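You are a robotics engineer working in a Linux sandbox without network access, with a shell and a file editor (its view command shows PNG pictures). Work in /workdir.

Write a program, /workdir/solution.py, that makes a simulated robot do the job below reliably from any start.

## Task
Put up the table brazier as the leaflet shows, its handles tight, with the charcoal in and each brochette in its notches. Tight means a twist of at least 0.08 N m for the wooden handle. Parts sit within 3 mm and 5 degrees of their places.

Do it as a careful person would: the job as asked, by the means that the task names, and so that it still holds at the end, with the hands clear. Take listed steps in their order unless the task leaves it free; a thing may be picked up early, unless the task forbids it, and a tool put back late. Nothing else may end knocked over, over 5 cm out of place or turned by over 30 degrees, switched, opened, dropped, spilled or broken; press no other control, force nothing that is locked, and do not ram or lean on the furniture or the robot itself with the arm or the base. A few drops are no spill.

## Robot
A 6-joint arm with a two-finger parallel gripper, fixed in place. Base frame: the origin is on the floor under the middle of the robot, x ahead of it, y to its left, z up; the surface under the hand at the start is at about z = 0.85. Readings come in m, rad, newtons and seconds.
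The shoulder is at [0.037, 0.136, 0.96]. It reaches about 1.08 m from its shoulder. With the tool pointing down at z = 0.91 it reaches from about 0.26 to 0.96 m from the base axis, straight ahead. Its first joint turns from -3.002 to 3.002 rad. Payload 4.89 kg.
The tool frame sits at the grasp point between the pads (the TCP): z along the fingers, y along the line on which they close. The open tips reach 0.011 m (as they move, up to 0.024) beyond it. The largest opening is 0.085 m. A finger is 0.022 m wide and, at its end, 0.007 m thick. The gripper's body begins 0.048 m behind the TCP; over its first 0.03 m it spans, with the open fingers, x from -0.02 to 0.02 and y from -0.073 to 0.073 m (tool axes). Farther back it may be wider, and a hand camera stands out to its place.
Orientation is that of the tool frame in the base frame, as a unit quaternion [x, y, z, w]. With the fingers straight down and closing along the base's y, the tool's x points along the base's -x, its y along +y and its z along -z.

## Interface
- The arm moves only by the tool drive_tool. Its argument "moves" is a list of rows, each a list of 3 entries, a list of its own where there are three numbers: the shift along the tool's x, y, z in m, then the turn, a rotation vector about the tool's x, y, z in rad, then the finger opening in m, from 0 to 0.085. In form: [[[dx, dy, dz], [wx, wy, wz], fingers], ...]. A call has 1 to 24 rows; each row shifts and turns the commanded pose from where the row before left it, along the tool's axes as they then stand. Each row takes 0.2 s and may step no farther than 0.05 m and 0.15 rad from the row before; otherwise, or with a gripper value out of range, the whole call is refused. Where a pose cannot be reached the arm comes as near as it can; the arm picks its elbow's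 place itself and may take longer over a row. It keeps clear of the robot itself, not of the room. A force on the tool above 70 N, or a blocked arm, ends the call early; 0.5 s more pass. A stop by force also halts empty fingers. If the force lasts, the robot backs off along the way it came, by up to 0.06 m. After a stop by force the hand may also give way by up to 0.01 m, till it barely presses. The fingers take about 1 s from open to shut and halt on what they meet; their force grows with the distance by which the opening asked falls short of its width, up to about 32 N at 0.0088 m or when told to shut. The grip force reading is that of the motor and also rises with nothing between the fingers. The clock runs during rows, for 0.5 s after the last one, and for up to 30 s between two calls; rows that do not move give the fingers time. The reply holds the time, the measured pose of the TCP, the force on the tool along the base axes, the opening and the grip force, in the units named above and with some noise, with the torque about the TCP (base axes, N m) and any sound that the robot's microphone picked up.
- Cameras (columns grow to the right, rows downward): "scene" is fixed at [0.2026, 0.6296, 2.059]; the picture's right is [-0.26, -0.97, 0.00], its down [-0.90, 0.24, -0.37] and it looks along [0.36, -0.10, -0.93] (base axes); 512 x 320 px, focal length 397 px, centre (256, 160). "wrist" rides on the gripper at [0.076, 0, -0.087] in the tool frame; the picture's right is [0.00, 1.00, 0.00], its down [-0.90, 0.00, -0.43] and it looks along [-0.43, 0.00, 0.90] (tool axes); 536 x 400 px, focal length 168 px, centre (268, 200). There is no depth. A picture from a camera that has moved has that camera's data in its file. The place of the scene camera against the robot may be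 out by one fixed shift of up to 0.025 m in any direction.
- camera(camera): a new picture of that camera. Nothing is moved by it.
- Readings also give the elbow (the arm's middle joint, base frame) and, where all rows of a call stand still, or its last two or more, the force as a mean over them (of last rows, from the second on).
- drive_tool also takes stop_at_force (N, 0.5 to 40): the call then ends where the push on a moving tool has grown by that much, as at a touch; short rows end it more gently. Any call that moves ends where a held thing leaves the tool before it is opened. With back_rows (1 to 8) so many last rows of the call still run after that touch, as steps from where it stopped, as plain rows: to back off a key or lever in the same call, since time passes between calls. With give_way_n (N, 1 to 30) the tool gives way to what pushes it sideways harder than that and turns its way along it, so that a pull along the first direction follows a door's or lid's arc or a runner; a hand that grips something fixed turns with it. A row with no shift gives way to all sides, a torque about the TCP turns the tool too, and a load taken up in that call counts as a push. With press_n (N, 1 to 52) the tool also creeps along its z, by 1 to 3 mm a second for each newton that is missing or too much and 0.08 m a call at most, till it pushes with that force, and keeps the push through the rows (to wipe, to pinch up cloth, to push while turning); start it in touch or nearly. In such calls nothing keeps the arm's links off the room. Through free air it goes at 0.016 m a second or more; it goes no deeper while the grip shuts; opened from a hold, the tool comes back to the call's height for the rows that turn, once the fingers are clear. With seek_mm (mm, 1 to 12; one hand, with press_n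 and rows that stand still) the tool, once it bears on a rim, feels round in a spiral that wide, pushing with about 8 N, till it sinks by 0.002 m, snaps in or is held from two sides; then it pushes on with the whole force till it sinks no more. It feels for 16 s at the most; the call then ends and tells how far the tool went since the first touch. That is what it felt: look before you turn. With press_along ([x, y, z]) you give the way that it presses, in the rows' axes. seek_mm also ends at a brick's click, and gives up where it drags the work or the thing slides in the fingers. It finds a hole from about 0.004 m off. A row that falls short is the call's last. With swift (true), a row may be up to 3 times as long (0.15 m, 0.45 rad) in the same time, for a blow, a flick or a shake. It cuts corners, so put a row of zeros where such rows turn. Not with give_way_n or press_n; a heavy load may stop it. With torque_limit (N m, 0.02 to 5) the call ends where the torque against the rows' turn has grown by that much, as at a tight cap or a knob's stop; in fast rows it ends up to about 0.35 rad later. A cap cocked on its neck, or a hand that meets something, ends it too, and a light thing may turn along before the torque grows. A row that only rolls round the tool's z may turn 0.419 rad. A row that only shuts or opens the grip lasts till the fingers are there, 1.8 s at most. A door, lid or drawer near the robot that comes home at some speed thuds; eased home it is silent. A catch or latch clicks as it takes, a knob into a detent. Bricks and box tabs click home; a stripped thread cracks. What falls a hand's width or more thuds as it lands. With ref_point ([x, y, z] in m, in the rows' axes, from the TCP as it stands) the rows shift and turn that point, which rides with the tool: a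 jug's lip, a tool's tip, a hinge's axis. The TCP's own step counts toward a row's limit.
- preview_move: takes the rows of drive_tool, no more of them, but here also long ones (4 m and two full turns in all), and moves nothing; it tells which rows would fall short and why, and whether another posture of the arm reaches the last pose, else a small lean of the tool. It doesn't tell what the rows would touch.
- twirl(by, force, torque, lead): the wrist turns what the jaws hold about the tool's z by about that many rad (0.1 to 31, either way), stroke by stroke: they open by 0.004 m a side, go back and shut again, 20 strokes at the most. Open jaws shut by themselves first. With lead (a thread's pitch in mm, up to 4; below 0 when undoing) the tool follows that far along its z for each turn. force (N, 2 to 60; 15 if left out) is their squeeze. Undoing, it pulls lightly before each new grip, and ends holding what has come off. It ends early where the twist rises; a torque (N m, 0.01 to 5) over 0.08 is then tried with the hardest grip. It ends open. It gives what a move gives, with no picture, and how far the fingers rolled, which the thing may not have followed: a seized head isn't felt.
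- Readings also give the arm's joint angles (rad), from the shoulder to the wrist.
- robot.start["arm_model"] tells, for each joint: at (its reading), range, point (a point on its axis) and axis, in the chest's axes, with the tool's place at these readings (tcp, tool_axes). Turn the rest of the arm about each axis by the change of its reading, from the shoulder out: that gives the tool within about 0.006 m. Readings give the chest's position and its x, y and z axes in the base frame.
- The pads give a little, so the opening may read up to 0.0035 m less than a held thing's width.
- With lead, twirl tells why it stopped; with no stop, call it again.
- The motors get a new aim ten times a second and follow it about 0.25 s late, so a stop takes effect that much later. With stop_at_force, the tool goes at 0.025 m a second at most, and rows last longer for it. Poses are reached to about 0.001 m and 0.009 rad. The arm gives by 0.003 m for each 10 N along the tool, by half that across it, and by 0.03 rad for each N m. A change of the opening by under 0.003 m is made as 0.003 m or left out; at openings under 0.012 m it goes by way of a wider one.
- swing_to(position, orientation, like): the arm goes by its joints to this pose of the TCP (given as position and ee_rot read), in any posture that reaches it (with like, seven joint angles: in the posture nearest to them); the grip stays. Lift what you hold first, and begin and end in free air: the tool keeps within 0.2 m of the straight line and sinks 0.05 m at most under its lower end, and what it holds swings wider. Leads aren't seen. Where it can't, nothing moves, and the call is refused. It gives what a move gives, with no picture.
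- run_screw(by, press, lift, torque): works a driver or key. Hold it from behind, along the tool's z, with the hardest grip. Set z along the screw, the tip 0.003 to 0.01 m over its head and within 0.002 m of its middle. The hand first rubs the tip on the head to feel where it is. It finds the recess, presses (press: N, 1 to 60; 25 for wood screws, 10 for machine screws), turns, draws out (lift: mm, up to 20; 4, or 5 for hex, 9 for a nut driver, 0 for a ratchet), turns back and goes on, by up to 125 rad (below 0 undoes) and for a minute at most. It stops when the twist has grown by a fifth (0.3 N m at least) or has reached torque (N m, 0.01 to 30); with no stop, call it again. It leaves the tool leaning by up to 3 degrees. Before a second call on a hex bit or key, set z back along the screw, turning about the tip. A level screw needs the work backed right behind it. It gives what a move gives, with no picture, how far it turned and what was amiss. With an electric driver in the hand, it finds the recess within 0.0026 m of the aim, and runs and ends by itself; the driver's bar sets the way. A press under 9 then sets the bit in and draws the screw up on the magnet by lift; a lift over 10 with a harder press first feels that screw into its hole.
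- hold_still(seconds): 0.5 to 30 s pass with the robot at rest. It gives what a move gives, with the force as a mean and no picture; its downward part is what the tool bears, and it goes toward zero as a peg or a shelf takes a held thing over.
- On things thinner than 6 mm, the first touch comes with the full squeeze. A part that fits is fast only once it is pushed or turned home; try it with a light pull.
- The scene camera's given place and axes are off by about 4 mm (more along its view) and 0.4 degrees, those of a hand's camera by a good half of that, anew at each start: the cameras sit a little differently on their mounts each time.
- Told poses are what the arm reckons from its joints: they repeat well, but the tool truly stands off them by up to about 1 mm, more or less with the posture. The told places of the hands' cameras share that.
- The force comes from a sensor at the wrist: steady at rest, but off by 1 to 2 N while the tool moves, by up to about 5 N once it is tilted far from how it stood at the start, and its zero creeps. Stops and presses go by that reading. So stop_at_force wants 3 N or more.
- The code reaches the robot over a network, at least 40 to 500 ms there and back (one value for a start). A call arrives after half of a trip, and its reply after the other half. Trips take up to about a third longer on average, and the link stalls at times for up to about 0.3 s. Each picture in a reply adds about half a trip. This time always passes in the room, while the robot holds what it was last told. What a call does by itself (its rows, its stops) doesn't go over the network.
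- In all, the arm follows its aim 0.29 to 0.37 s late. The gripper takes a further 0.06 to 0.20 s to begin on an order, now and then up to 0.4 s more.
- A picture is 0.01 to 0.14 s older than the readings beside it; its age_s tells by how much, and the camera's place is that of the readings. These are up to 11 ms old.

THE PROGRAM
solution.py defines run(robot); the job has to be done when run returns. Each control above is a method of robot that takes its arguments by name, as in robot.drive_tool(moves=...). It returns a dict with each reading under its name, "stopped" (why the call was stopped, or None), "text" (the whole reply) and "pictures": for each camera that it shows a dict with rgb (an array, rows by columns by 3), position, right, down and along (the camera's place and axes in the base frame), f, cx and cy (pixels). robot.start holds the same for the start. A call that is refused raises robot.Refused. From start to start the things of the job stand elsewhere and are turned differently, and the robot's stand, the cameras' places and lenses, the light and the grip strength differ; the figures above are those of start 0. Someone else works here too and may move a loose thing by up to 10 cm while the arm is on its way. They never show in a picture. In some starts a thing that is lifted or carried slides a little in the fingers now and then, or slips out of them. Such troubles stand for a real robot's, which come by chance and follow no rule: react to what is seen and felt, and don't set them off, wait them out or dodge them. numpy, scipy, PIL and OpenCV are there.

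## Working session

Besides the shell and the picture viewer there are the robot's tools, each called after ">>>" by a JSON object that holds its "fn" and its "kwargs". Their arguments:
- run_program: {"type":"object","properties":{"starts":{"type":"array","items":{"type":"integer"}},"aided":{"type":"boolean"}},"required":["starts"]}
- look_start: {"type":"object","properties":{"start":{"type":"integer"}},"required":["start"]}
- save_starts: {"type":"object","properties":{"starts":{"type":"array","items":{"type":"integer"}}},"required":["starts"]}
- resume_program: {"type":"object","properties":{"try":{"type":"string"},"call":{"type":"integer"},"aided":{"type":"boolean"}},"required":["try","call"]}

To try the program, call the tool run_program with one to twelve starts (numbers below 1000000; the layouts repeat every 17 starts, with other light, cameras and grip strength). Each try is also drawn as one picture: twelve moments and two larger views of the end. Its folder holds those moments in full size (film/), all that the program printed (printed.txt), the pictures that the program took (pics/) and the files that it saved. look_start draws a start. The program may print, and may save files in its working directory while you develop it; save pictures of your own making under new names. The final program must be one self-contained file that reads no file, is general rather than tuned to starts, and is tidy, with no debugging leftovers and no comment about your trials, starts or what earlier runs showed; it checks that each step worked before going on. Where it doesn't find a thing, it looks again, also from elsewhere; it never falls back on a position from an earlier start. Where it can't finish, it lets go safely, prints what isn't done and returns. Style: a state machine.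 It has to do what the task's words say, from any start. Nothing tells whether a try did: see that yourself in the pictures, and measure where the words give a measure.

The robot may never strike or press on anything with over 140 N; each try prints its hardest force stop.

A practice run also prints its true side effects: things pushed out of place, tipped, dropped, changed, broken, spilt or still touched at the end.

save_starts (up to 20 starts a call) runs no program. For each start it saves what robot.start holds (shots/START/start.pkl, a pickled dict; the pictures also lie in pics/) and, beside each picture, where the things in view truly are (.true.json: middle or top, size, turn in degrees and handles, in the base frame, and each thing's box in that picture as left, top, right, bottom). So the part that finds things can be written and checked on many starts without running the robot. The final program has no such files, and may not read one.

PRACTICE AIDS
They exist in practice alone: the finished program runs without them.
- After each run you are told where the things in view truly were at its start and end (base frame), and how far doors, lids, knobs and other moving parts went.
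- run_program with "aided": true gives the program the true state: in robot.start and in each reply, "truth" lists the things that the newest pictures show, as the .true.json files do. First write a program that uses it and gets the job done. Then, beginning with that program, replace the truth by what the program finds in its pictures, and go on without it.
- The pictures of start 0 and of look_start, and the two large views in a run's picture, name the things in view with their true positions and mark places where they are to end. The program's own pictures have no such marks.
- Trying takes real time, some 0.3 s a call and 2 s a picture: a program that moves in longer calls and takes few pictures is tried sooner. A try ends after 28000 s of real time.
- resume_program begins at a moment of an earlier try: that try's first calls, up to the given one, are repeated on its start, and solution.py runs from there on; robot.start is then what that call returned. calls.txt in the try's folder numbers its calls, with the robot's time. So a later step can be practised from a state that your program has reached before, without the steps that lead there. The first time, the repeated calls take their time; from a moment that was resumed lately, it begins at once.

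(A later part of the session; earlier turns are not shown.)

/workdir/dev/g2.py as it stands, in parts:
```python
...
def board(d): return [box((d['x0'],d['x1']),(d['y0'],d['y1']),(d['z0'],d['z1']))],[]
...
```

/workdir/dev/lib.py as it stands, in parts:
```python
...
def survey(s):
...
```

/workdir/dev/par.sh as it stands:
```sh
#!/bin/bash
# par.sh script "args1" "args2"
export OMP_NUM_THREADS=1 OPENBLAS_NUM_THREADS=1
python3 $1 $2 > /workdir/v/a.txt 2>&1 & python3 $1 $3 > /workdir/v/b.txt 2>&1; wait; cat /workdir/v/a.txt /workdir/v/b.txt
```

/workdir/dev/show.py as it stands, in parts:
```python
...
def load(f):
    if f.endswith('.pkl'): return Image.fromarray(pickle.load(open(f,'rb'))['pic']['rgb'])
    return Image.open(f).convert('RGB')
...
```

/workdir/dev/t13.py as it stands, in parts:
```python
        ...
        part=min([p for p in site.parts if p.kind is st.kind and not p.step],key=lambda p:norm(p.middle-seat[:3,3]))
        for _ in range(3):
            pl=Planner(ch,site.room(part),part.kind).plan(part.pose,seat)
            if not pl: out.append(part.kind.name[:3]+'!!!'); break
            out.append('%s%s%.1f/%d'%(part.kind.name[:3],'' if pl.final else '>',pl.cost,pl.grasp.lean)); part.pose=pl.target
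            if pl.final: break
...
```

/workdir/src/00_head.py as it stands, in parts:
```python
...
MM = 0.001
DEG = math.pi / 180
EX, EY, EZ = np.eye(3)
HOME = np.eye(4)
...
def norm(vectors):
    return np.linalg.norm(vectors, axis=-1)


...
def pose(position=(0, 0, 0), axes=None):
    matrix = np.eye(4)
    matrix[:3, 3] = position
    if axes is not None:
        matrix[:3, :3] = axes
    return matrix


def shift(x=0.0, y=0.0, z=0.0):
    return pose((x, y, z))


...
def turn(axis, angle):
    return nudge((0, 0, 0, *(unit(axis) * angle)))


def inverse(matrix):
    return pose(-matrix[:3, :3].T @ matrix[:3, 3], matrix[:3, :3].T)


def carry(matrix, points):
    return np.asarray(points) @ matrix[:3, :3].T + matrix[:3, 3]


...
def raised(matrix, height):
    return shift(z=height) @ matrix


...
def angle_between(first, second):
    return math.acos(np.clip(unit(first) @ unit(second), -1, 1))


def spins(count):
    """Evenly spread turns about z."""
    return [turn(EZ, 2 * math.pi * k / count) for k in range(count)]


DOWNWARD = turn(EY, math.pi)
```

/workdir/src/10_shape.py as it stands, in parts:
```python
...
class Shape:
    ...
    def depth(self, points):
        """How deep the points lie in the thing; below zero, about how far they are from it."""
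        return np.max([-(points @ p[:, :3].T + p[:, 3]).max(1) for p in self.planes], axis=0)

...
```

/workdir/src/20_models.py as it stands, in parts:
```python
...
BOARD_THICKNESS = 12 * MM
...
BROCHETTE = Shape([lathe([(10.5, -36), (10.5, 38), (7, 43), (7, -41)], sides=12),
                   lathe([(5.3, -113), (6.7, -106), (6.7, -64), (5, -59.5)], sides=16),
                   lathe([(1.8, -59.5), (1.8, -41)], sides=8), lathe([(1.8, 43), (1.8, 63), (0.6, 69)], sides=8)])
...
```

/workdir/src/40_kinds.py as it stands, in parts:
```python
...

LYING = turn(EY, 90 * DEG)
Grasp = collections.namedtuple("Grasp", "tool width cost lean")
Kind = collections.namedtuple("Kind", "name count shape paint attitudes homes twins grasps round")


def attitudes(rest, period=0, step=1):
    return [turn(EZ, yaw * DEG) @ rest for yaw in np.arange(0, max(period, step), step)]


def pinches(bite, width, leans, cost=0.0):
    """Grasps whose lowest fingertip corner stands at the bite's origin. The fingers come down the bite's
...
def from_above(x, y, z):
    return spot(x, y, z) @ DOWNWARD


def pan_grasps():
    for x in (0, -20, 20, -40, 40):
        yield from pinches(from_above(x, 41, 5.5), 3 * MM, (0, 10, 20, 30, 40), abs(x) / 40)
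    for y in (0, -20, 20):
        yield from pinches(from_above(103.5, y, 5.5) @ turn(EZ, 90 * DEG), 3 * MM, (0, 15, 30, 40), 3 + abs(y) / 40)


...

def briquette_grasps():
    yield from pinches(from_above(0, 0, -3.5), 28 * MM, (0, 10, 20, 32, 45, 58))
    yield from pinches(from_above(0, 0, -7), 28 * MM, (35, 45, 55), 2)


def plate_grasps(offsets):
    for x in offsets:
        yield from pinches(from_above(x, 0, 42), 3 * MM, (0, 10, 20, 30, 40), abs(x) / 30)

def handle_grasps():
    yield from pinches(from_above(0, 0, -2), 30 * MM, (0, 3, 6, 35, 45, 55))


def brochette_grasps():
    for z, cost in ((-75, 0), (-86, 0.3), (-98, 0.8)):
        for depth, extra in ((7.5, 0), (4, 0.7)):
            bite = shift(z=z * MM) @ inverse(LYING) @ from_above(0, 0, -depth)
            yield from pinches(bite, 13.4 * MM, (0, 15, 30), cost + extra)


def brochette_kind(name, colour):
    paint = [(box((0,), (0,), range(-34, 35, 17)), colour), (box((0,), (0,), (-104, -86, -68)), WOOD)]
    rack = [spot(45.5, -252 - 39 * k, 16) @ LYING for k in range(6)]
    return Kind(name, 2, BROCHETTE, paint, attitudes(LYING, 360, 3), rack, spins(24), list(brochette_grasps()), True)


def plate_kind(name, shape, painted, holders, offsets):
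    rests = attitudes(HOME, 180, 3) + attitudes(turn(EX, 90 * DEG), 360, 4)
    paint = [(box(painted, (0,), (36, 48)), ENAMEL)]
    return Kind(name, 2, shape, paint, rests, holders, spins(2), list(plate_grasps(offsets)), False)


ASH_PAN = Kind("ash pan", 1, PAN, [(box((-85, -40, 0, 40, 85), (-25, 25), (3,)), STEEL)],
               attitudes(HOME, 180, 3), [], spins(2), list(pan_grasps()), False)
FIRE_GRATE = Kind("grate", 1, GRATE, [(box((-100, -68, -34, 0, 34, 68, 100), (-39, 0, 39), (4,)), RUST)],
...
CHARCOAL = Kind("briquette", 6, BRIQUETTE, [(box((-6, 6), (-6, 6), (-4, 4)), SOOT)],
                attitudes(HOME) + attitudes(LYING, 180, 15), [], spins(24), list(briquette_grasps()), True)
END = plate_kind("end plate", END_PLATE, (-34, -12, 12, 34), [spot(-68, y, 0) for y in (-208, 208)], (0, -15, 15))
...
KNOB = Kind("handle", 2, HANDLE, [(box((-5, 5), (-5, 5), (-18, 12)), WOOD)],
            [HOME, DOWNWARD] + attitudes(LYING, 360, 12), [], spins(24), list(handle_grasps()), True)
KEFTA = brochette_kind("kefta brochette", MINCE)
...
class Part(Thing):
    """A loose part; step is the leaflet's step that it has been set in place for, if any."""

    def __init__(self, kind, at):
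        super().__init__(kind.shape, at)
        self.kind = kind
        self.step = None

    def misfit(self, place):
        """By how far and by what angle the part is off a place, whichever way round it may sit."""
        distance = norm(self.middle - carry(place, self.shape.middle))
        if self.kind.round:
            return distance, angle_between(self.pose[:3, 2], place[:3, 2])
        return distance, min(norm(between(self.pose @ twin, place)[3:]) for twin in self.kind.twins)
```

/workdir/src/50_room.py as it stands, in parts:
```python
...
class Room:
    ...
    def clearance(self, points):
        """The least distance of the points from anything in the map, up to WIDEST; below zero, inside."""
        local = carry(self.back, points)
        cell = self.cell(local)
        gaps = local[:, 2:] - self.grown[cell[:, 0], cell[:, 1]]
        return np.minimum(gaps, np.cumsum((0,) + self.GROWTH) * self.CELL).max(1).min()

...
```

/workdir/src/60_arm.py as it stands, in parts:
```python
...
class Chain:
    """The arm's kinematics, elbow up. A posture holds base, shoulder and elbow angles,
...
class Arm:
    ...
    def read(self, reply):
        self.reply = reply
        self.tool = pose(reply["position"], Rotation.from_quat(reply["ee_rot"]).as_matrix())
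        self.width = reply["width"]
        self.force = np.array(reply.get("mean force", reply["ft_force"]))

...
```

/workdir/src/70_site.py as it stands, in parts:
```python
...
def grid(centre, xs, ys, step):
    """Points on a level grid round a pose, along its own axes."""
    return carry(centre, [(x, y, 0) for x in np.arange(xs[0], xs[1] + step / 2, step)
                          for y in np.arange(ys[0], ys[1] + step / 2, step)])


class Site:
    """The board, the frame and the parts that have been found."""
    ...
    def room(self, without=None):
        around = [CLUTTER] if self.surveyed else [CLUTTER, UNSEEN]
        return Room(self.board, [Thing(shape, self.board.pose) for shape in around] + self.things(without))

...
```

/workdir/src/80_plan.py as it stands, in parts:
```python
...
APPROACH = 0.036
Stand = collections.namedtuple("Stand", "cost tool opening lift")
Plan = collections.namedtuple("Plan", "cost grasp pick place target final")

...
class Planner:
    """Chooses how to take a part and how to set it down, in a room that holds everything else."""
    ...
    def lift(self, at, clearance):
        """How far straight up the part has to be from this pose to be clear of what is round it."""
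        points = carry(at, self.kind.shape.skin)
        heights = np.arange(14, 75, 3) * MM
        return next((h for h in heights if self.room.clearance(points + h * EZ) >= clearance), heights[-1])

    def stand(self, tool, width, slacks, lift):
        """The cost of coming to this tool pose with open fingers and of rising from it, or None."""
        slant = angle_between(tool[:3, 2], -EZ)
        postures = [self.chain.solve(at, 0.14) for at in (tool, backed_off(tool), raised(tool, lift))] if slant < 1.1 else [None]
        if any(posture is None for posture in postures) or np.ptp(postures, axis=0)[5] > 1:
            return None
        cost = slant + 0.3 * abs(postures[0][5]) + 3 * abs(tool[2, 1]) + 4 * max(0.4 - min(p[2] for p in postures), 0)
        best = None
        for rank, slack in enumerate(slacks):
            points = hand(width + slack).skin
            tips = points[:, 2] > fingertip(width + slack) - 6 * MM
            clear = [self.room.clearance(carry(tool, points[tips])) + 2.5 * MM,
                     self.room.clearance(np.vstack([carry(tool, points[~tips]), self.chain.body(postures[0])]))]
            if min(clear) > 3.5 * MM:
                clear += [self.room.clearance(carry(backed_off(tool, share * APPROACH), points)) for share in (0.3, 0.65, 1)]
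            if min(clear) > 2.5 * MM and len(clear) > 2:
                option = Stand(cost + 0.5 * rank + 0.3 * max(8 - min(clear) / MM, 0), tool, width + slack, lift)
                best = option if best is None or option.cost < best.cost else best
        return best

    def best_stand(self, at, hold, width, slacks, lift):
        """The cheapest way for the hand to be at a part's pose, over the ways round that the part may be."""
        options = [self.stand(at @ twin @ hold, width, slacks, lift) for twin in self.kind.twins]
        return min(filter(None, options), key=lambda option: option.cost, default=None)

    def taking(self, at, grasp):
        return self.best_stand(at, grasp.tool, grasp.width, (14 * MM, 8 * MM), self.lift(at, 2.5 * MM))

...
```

View /workdir/v/s0_leaf.png

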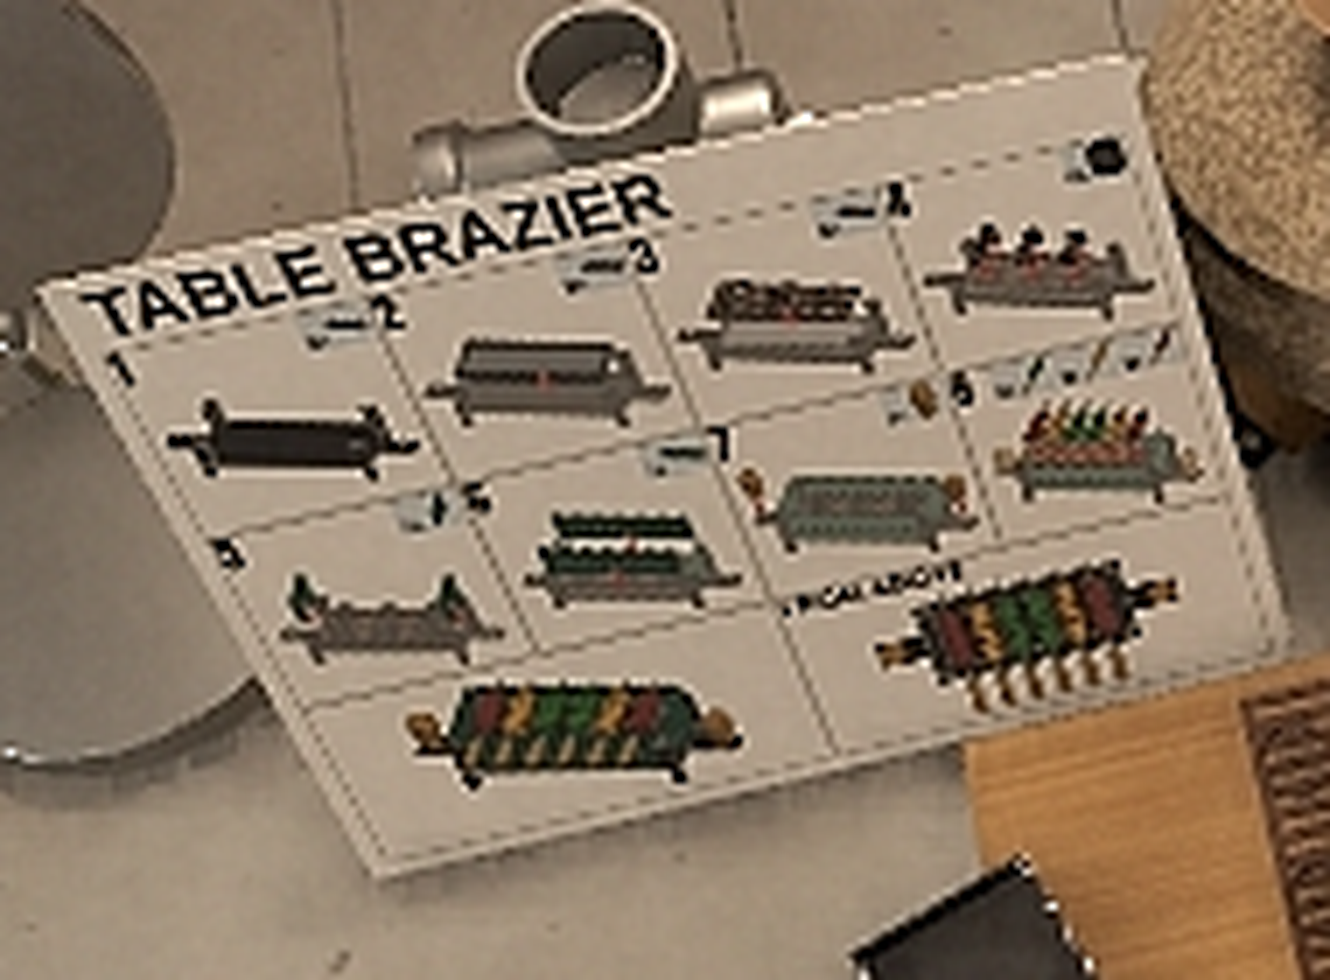

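```bash
cd /workdir && cat > dev/t14.py <<'E'
exec(open('/workdir/dev/lib.py').read())
cv2.setNumThreads(1); K={k.name:k for k in KINDS}
for s in map(int,sys.argv[1:]):
    d=pickle.load(open(f'/workdir/runs/009_start{s}/survey.pkl','rb')); F=shift(*d['F'][:2,3],0.892); site=Site(raised(F,-0.03)); site.surveyed=True
    ch=Chain(pickle.load(open(f'/workdir/shots/{s}/start.pkl','rb')))
    site.parts=[Part(K[n],p) for n,p in pickle.load(open(f'/workdir/v/parts{s}.pkl','rb'))]
    for p in site.parts:
        if (p.kind is CHARCOAL and p.pose[2,2]<0.95) or p.kind is KNOB:
            pl=Planner(ch,site.room(p),p.kind)
            ok=[(g.lean,round(t.cost,1)) for g in p.kind.grasps for t in [pl.taking(p.pose,g)] if t]
            print(s,p.kind.name,(carry(inverse(site.board.pose),p.middle)*1e3).round(0),p.pose[:3,2].round(2),ok[:4])
E
dev/par.sh dev/t14.py "1 2 3 4 5" "6 7 8 9 10"
```

```text
1 briquette [134.  53.   1.] [ 0.84  0.43 -0.33] []
1 briquette [-134. -152.    3.] [-0.01  0.99  0.11] []
1 handle [-195. -407.    3.] [ 0.84 -0.54 -0.04] [(55, np.float64(1.4)), (55, np.float64(1.4))]
1 handle [-104. -244.   15.] [-0.59 -0.81 -0.02] [(45, np.float64(2.1)), (45, np.float64(1.9)), (45, np.float64(1.9)), (45, np.float64(2.1))]
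2 briquette [-135.  157.    2.] [ 1.   -0.04  0.07] []
2 handle [-147. -337.    3.] [-0.75  0.66 -0.02] []
2 handle [-171. -370.    3.] [ 0.96  0.28 -0.02] []
3 briquette [-147.  167.    2.] [ 1.    0.01 -0.04] []
3 handle [-172. -286.    3.] [-0.99  0.17 -0.02] [(55, np.float64(1.8)), (55, np.float64(1.8))]
3 handle [-176. -357.    4.] [ 0.74 -0.67 -0.02] [(55, np.float64(2.0)), (55, np.float64(2.0))]
4 briquette [-139.   99.    2.] [ 1.    0.   -0.02] []
4 briquette [-135.   30.    2.] [0.18 0.98 0.  ] []
4 handle [-154. -279.    3.] [ 0.24  0.97 -0.04] []
4 handle [-191. -343.    4.] [-0.99  0.12 -0.04] [(55, np.float64(2.0)), (55, np.float64(2.0))]
5 briquette [-141. -134.    2.] [1.   0.03 0.05] []
5 handle [-148. -356.    3.] [-0.97  0.26 -0.05] []
5 handle [ -96. -442.   16.] [-0.26  0.97 -0.03] [(55, np.float64(2.8)), (55, np.float64(2.6)), (55, np.float64(2.6)), (55, np.float64(2.8))]
6 briquette [147. 267.   2.] [ 0.99 -0.09  0.06] []
6 handle [-171. -283.    4.] [ 0.07  1.   -0.02] []
6 handle [-115. -344.   16.] [0.83 0.56 0.02] [(55, np.float64(2.3)), (55, np.float64(1.7)), (55, np.float64(1.7)), (55, np.float64(2.3))]
7 briquette [-135.   28.    1.] [0.95 0.31 0.03] []
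7 handle [-149. -240.    3.] [-0.25 -0.97 -0.03] [(55, np.float64(2.6)), (55, np.float64(2.5)), (55, np.float64(2.5)), (55, np.float64(2.6))]
7 handle [-171. -421.    4.] [ 0.6   0.8  -0.04] [(45, np.float64(2.3)), (45, np.float64(2.3)), (55, np.float64(2.3)), (55, np.float64(1.6))]
8 handle [-145. -418.    4.] [-0.64  0.77 -0.04] [(55, np.float64(2.7)), (55, np.float64(3.1)), (55, np.float64(3.1)), (55, np.float64(2.7))]
8 handle [ -99. -256.   16.] [-0.41  0.91 -0.04] []
9 briquette [-138.   11.    2.] [1.   0.03 0.04] []
9 handle [-157. -342.    4.] [-0.95  0.31 -0.02] [(55, np.float64(1.5)), (55, np.float64(1.5))]
9 handle [-103. -263.   15.] [ 0.01 -1.   -0.02] [(55, np.float64(2.6)), (55, np.float64(2.6))]
10 briquette [-147. -155.    2.] [1.   0.08 0.04] []
10 briquette [-132.  156.    4.] [ 0.01  1.   -0.06] []
10 handle [-145. -293.    4.] [-0.93 -0.35 -0.03] []
10 handle [-149. -431.    3.] [-0.94 -0.33 -0.04] [(55, np.float64(1.3)), (55, np.float64(1.7)), (55, np.float64(1.7)), (55, np.float64(1.3))]
```

```bash
cd /workdir && python3 - <<'E'
import re
p='src/40_kinds.py'; s=open(p).read()
s=s.replace('''def briquette_grasps():
    yield from pinches(from_above(0, 0, -3.5), 28 * MM, (0, 10, 20, 32, 45, 58))
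    yield from pinches(from_above(0, 0, -7), 28 * MM, (35, 45, 55), 2)
''','''def briquette_grasps():
    yield from pinches(from_above(0, 0, -3.5), 28 * MM, (0, 10, 20, 32, 45, 58))
    yield from pinches(from_above(0, 0, -7), 28 * MM, (35, 45, 55), 2)
    yield from pinches(DOWNWARD @ from_above(0, 0, -5), 28 * MM, (35, 45, 55), 2)
    for z in (0, 4, -4):
        yield from pinches(from_side(z, 6), 28 * MM, (0, 15), 1 + abs(z) / 4)
    yield from pinches(from_side(0, 6) @ turn(EZ, 90 * DEG), 21 * MM, (0, 15), 2)
''')
s=s.replace('''    yield from pinches(from_above(0, 0, -2), 30 * MM, (0, 3, 6, 35, 45, 55))
''','''    yield from pinches(from_above(0, 0, -2), 30 * MM, (0, 3, 6, 35, 45, 55))
    yield from pinches(DOWNWARD @ from_above(0, 0, -15), 30 * MM, (35, 45, 55), 2)
    for z in (6, 12, 0):
        yield from pinches(from_side(z, 7), 30 * MM, (0, 15), 1 + abs(z - 6) / 6)
    yield from pinches(from_side(-3, 7) @ turn(EZ, 90 * DEG), 46 * MM, (0, 15), 3)
''')
s=s.replace('''            bite = shift(z=z * MM) @ inverse(LYING) @ from_above(0, 0, -depth)
            yield from pinches(bite, 13.4 * MM, (0, 15, 30), cost + extra)
''','''            yield from pinches(from_side(z, depth), 13.4 * MM, (0, 15, 30), cost + extra)
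''')
s=s.replace('''def pan_grasps():''','''def from_side(z, depth):
    """A bite square to the axis of a round part, reaching past that axis by the depth."""
    return shift(z=z * MM) @ inverse(LYING) @ from_above(0, 0, -depth)


def pan_grasps():''')
s=s.replace('''    """A loose part; step is the leaflet's step that it has been set in place for, if any."""
''','''    """A loose part; step is the number of the step that it has been set in place for, if any."""
''')
s=s.replace('''        self.step = None

''','''        self.step = None
        self.setbacks = 0

''')
open(p,'w').write(s)

p='src/80_plan.py'; s=open(p).read()
s=s.replace('Stand = collections.namedtuple("Stand", "cost tool opening lift")\nPlan = collections.namedtuple("Plan", "cost grasp pick place target final")',
 'Stand = collections.namedtuple("Stand", "cost at tool opening lift")\nPlan = collections.namedtuple("Plan", "cost grasp pick place final")')
s=s.replace('''    def stand(self, tool, width, slacks, lift):
        """The cost of coming to this tool pose with open fingers and of rising from it, or None."""
''','''    def stand(self, at, grasp, slacks, lift):
        """How the hand can come with open fingers to a grasp on the part at this pose, and rise from it; or None."""
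        tool, width = at @ grasp.tool, grasp.width
''')
s=s.replace("0), tool, width + slack, lift)","0), at, tool, width + slack, lift)")
a=s.index("    def best_stand(")
s=s[:a]+'''    def best_stand(self, at, grasp, slacks, lift):
        """The cheapest stand over the ways round that the part may be."""
        options = [self.stand(at @ twin, grasp, slacks, lift) for twin in self.kind.twins]
        return min(filter(None, options), key=lambda option: option.cost, default=None)

    def taking(self, at, grasp):
        return self.best_stand(at, grasp, (14 * MM, 8 * MM), self.lift(at, 2.5 * MM))

    def setting(self, at, grasp):
        return self.best_stand(at, grasp, (max(8 * MM, 13 * MM - grasp.width),), self.lift(at, 8 * MM))

    def direct(self, at, target, final, picks):
        """The cheapest plan that brings the part from its pose to the target in one go, or None."""
        best = None
        for index, grasp in sorted(enumerate(self.kind.grasps), key=lambda item: item[1].cost):
            if best and grasp.cost > best.cost:
                break
            if final and self.kind is KNOB and angle_between(grasp.tool[:3, 2], -EZ) > 10 * DEG:
                continue
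            if index not in picks:
                picks[index] = self.taking(at, grasp)
            place = picks[index] and self.setting(target, grasp)
            if place:
                cost = grasp.cost + picks[index].cost + place.cost
                best = Plan(cost, grasp, picks[index], place, final) if not best or cost < best.cost else best
        return best

    def resting_places(self, rest, near):
        """A few poses on the bare table in front of the board where the part could rest, nearest first."""
        shape = self.kind.shape
        axes = (self.room.origin @ rest)[:3, :3]
        table = raised(self.room.origin, -BOARD_THICKNESS - carry(rest, shape.corners)[:, 2].min())
        points = grid(table, (-0.29, -0.17), (-0.45, 0.45), 0.03)
        taken = np.zeros((0, 3))
        for point in points[np.argsort(norm(points - near))]:
            under = carry(pose(point, axes), shape.skin)
            under[:, 2] = self.room.origin[2, 3] + 0.012 - BOARD_THICKNESS
            free = all(self.room.clearance(under + 0.025 * way) > 0.0119 for way in (EX, -EX, EY, -EY))
            if free and len(taken) < 8 and (norm(taken - point) > 0.07).all():
                taken = np.vstack([taken, point])
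                yield pose(point, axes)

    def plan(self, at, seat, rests):
        """A plan that seats the part, or else one that leaves it on the table in one of the rests,
        from where it can be brought on by way of the rests before that one; or None."""
        picks = {}
        best = self.direct(at, seat, True, picks)
        for count, rest in enumerate(rests if best is None or best.cost > 7 else ()):
            for place in self.resting_places(rest, at[:3, 3]):
                first = self.direct(at, place, False, picks)
                second = first and self.plan(place, seat, rests[:count])
                if second and (best is None or max(first.cost, second.cost) + 1.5 < best.cost):
                    return first
        return best
'''
open(p,'w').write(s)

p='src/40_kinds.py'; s=open(p).read()
s=s.replace('"name count shape paint attitudes homes twins grasps round"','"name count shape paint attitudes homes rests twins grasps round"')
s=s.replace('''    return Kind(name, 2, BROCHETTE, paint, attitudes(LYING, 360, 3), rack, spins(24), list(brochette_grasps()), True)''',
'''    return Kind(name, 2, BROCHETTE, paint, attitudes(LYING, 360, 3), rack, [LYING], spins(24), list(brochette_grasps()), True)''')
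s=s.replace('''    rests = attitudes(HOME, 180, 3) + attitudes(turn(EX, 90 * DEG), 360, 4)
''','''    standing_or_flat = attitudes(HOME, 180, 3) + attitudes(turn(EX, 90 * DEG), 360, 4)
''').replace("paint, rests, holders, spins(2)","paint, standing_or_flat, holders, [], spins(2)")
s=s.replace("attitudes(HOME, 180, 3), [], spins(2)","attitudes(HOME, 180, 3), [], [ALONGSIDE], spins(2)")
s=s.replace("attitudes(LYING, 180, 15), [], spins(24)","attitudes(LYING, 180, 15), [], [HOME, TOP_TO_ROBOT], spins(24)")
s=s.replace("attitudes(LYING, 360, 12), [], spins(24)","attitudes(LYING, 360, 12), [], [HOME, TOP_TO_ROBOT], spins(24)")
s=s.replace("LYING = turn(EY, 90 * DEG)\n","LYING = turn(EY, 90 * DEG)\nTOP_TO_ROBOT = turn(EY, -90 * DEG)\nALONGSIDE = turn(EZ, 90 * DEG)\n")
open(p,'w').write(s)
E
sed -i 's/\.plan(part.pose,seat)/.plan(part.pose,seat,part.kind.rests)/; s/part.pose=pl.target/part.pose=pl.place.at/; s/range(3)/range(4)/' dev/t13.py
dev/par.sh dev/t13.py "1 2 3 4 5" "6 7 8 9 10"
```

```text
1 ash3.4/30 gra0.5/0 bri0.3/0 bri0.8/0 bri!!! bri0.2/0 bri0.8/0 bri>3.8/15 bri5.0/58 end0.5/0 end0.2/0 not2.0/0 not2.5/0 han>4.1/55 han0.2/0 han>4.5/55 han0.4/0 kef1.5/0 chi1.6/0 pep1.6/0 pep3.5/0 chi1.2/0 kef0.8/0 21s
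2 ash>6.2/30 ash1.8/10 gra2.5/20 bri0.4/0 bri1.0/0 bri0.4/0 bri0.4/0 bri>3.7/0 bri4.3/58 bri0.5/0 end0.6/0 end0.2/0 not1.9/0 not3.3/0 han>5.4/15 han>3.5/55 han0.2/0 han>4.8/55 han0.4/0 kef1.2/0 chi1.4/0 pep1.6/0 pep2.6/0 chi1.2/0 kef1.6/0 30s
3 ash3.1/30 gra2.2/20 bri0.2/0 bri1.4/0 bri0.1/0 bri0.1/0 bri0.8/0 bri>3.0/0 bri4.9/58 end0.5/0 end0.2/0 not2.0/0 not4.0/20 han>4.6/55 han0.3/0 han>5.0/55 han0.4/0 kef1.3/0 chi1.6/0 pep1.8/0 pep3.5/0 chi1.3/0 kef1.1/0 21s
4 ash5.0/40 gra1.8/10 bri0.5/0 bri>3.8/0 bri>3.9/58 bri0.7/0 bri0.8/0 bri0.1/0 bri>2.8/0 bri4.3/58 bri0.2/0 end1.1/10 end0.1/0 not2.1/0 not6.0/30 han>6.1/55 han1.6/6 han>4.8/55 han0.4/0 kef1.3/0 chi1.6/0 pep1.7/0 pep2.6/0 chi1.6/0 kef1.1/0 20s
5 ash3.7/30 gra0.7/0 bri0.3/0 bri0.8/0 bri0.8/0 bri>2.7/0 bri4.2/58 bri0.8/0 bri0.2/0 end0.4/0 end0.1/0 not2.0/0 not2.5/0 han!!! han>5.6/55 han0.4/0 kef1.3/0 chi1.5/0 pep1.6/0 pep3.8/0 chi1.4/0 kef1.3/0 15s
6 ash1.5/10 gra0.7/0 bri0.3/0 bri0.8/0 bri0.1/0 bri0.2/0 bri0.8/0 bri!!! end0.5/0 end0.1/0 not2.0/0 not2.6/0 han>4.6/55 han0.2/0 han>5.1/55 han0.4/0 kef1.1/0 chi1.6/0 pep1.6/0 pep2.5/0 chi2.5/0 kef1.5/0 20s
7 ash>6.6/40 ash1.1/0 gra1.4/10 bri0.3/0 bri>3.8/0 bri>4.0/58 bri0.7/0 bri0.1/0 bri0.5/0 bri0.8/0 bri0.3/0 end0.5/0 end0.2/0 not2.0/0 not2.1/0 han>5.4/55 han0.2/0 han>4.7/55 han0.4/0 kef1.2/0 chi1.5/0 pep1.5/0 pep3.4/0 chi1.3/0 kef1.4/0 17s
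8 ash>6.9/30 ash1.2/10 gra1.2/0 bri0.4/0 bri1.1/0 bri0.7/0 bri0.1/0 bri0.8/0 bri0.7/0 end0.6/0 end0.2/0 not1.9/0 not3.1/10 han>5.5/45 han0.2/0 han>5.5/55 han0.3/0 kef1.0/0 chi1.5/0 pep1.4/0 pep3.7/0 chi1.6/0 kef1.6/0 13s
9 ash>6.3/40 ash1.3/10 gra2.0/20 bri>3.0/0 bri4.2/58 bri1.6/0 bri0.4/0 bri0.4/0 bri0.9/0 bri0.6/0 end0.5/0 end0.1/0 not3.1/10 not2.0/0 han>5.5/55 han0.3/0 han>4.3/55 han0.4/0 kef1.1/0 chi1.3/0 pep1.7/0 pep3.7/0 chi1.1/0 kef1.2/0 21s
10 ash>6.9/40 ash0.9/0 gra1.3/10 bri0.4/0 bri0.8/0 bri>4.1/15 bri4.4/58 bri>1.9/0 bri4.2/58 bri0.8/0 bri0.2/0 end0.5/0 end0.2/0 not1.9/0 not2.1/0 han>1.7/0 han>3.6/55 han0.2/0 han>4.2/55 han0.4/0 kef1.0/0 chi1.5/0 pep1.7/0 pep3.6/0 chi1.3/0 kef1.5/0 24s
```

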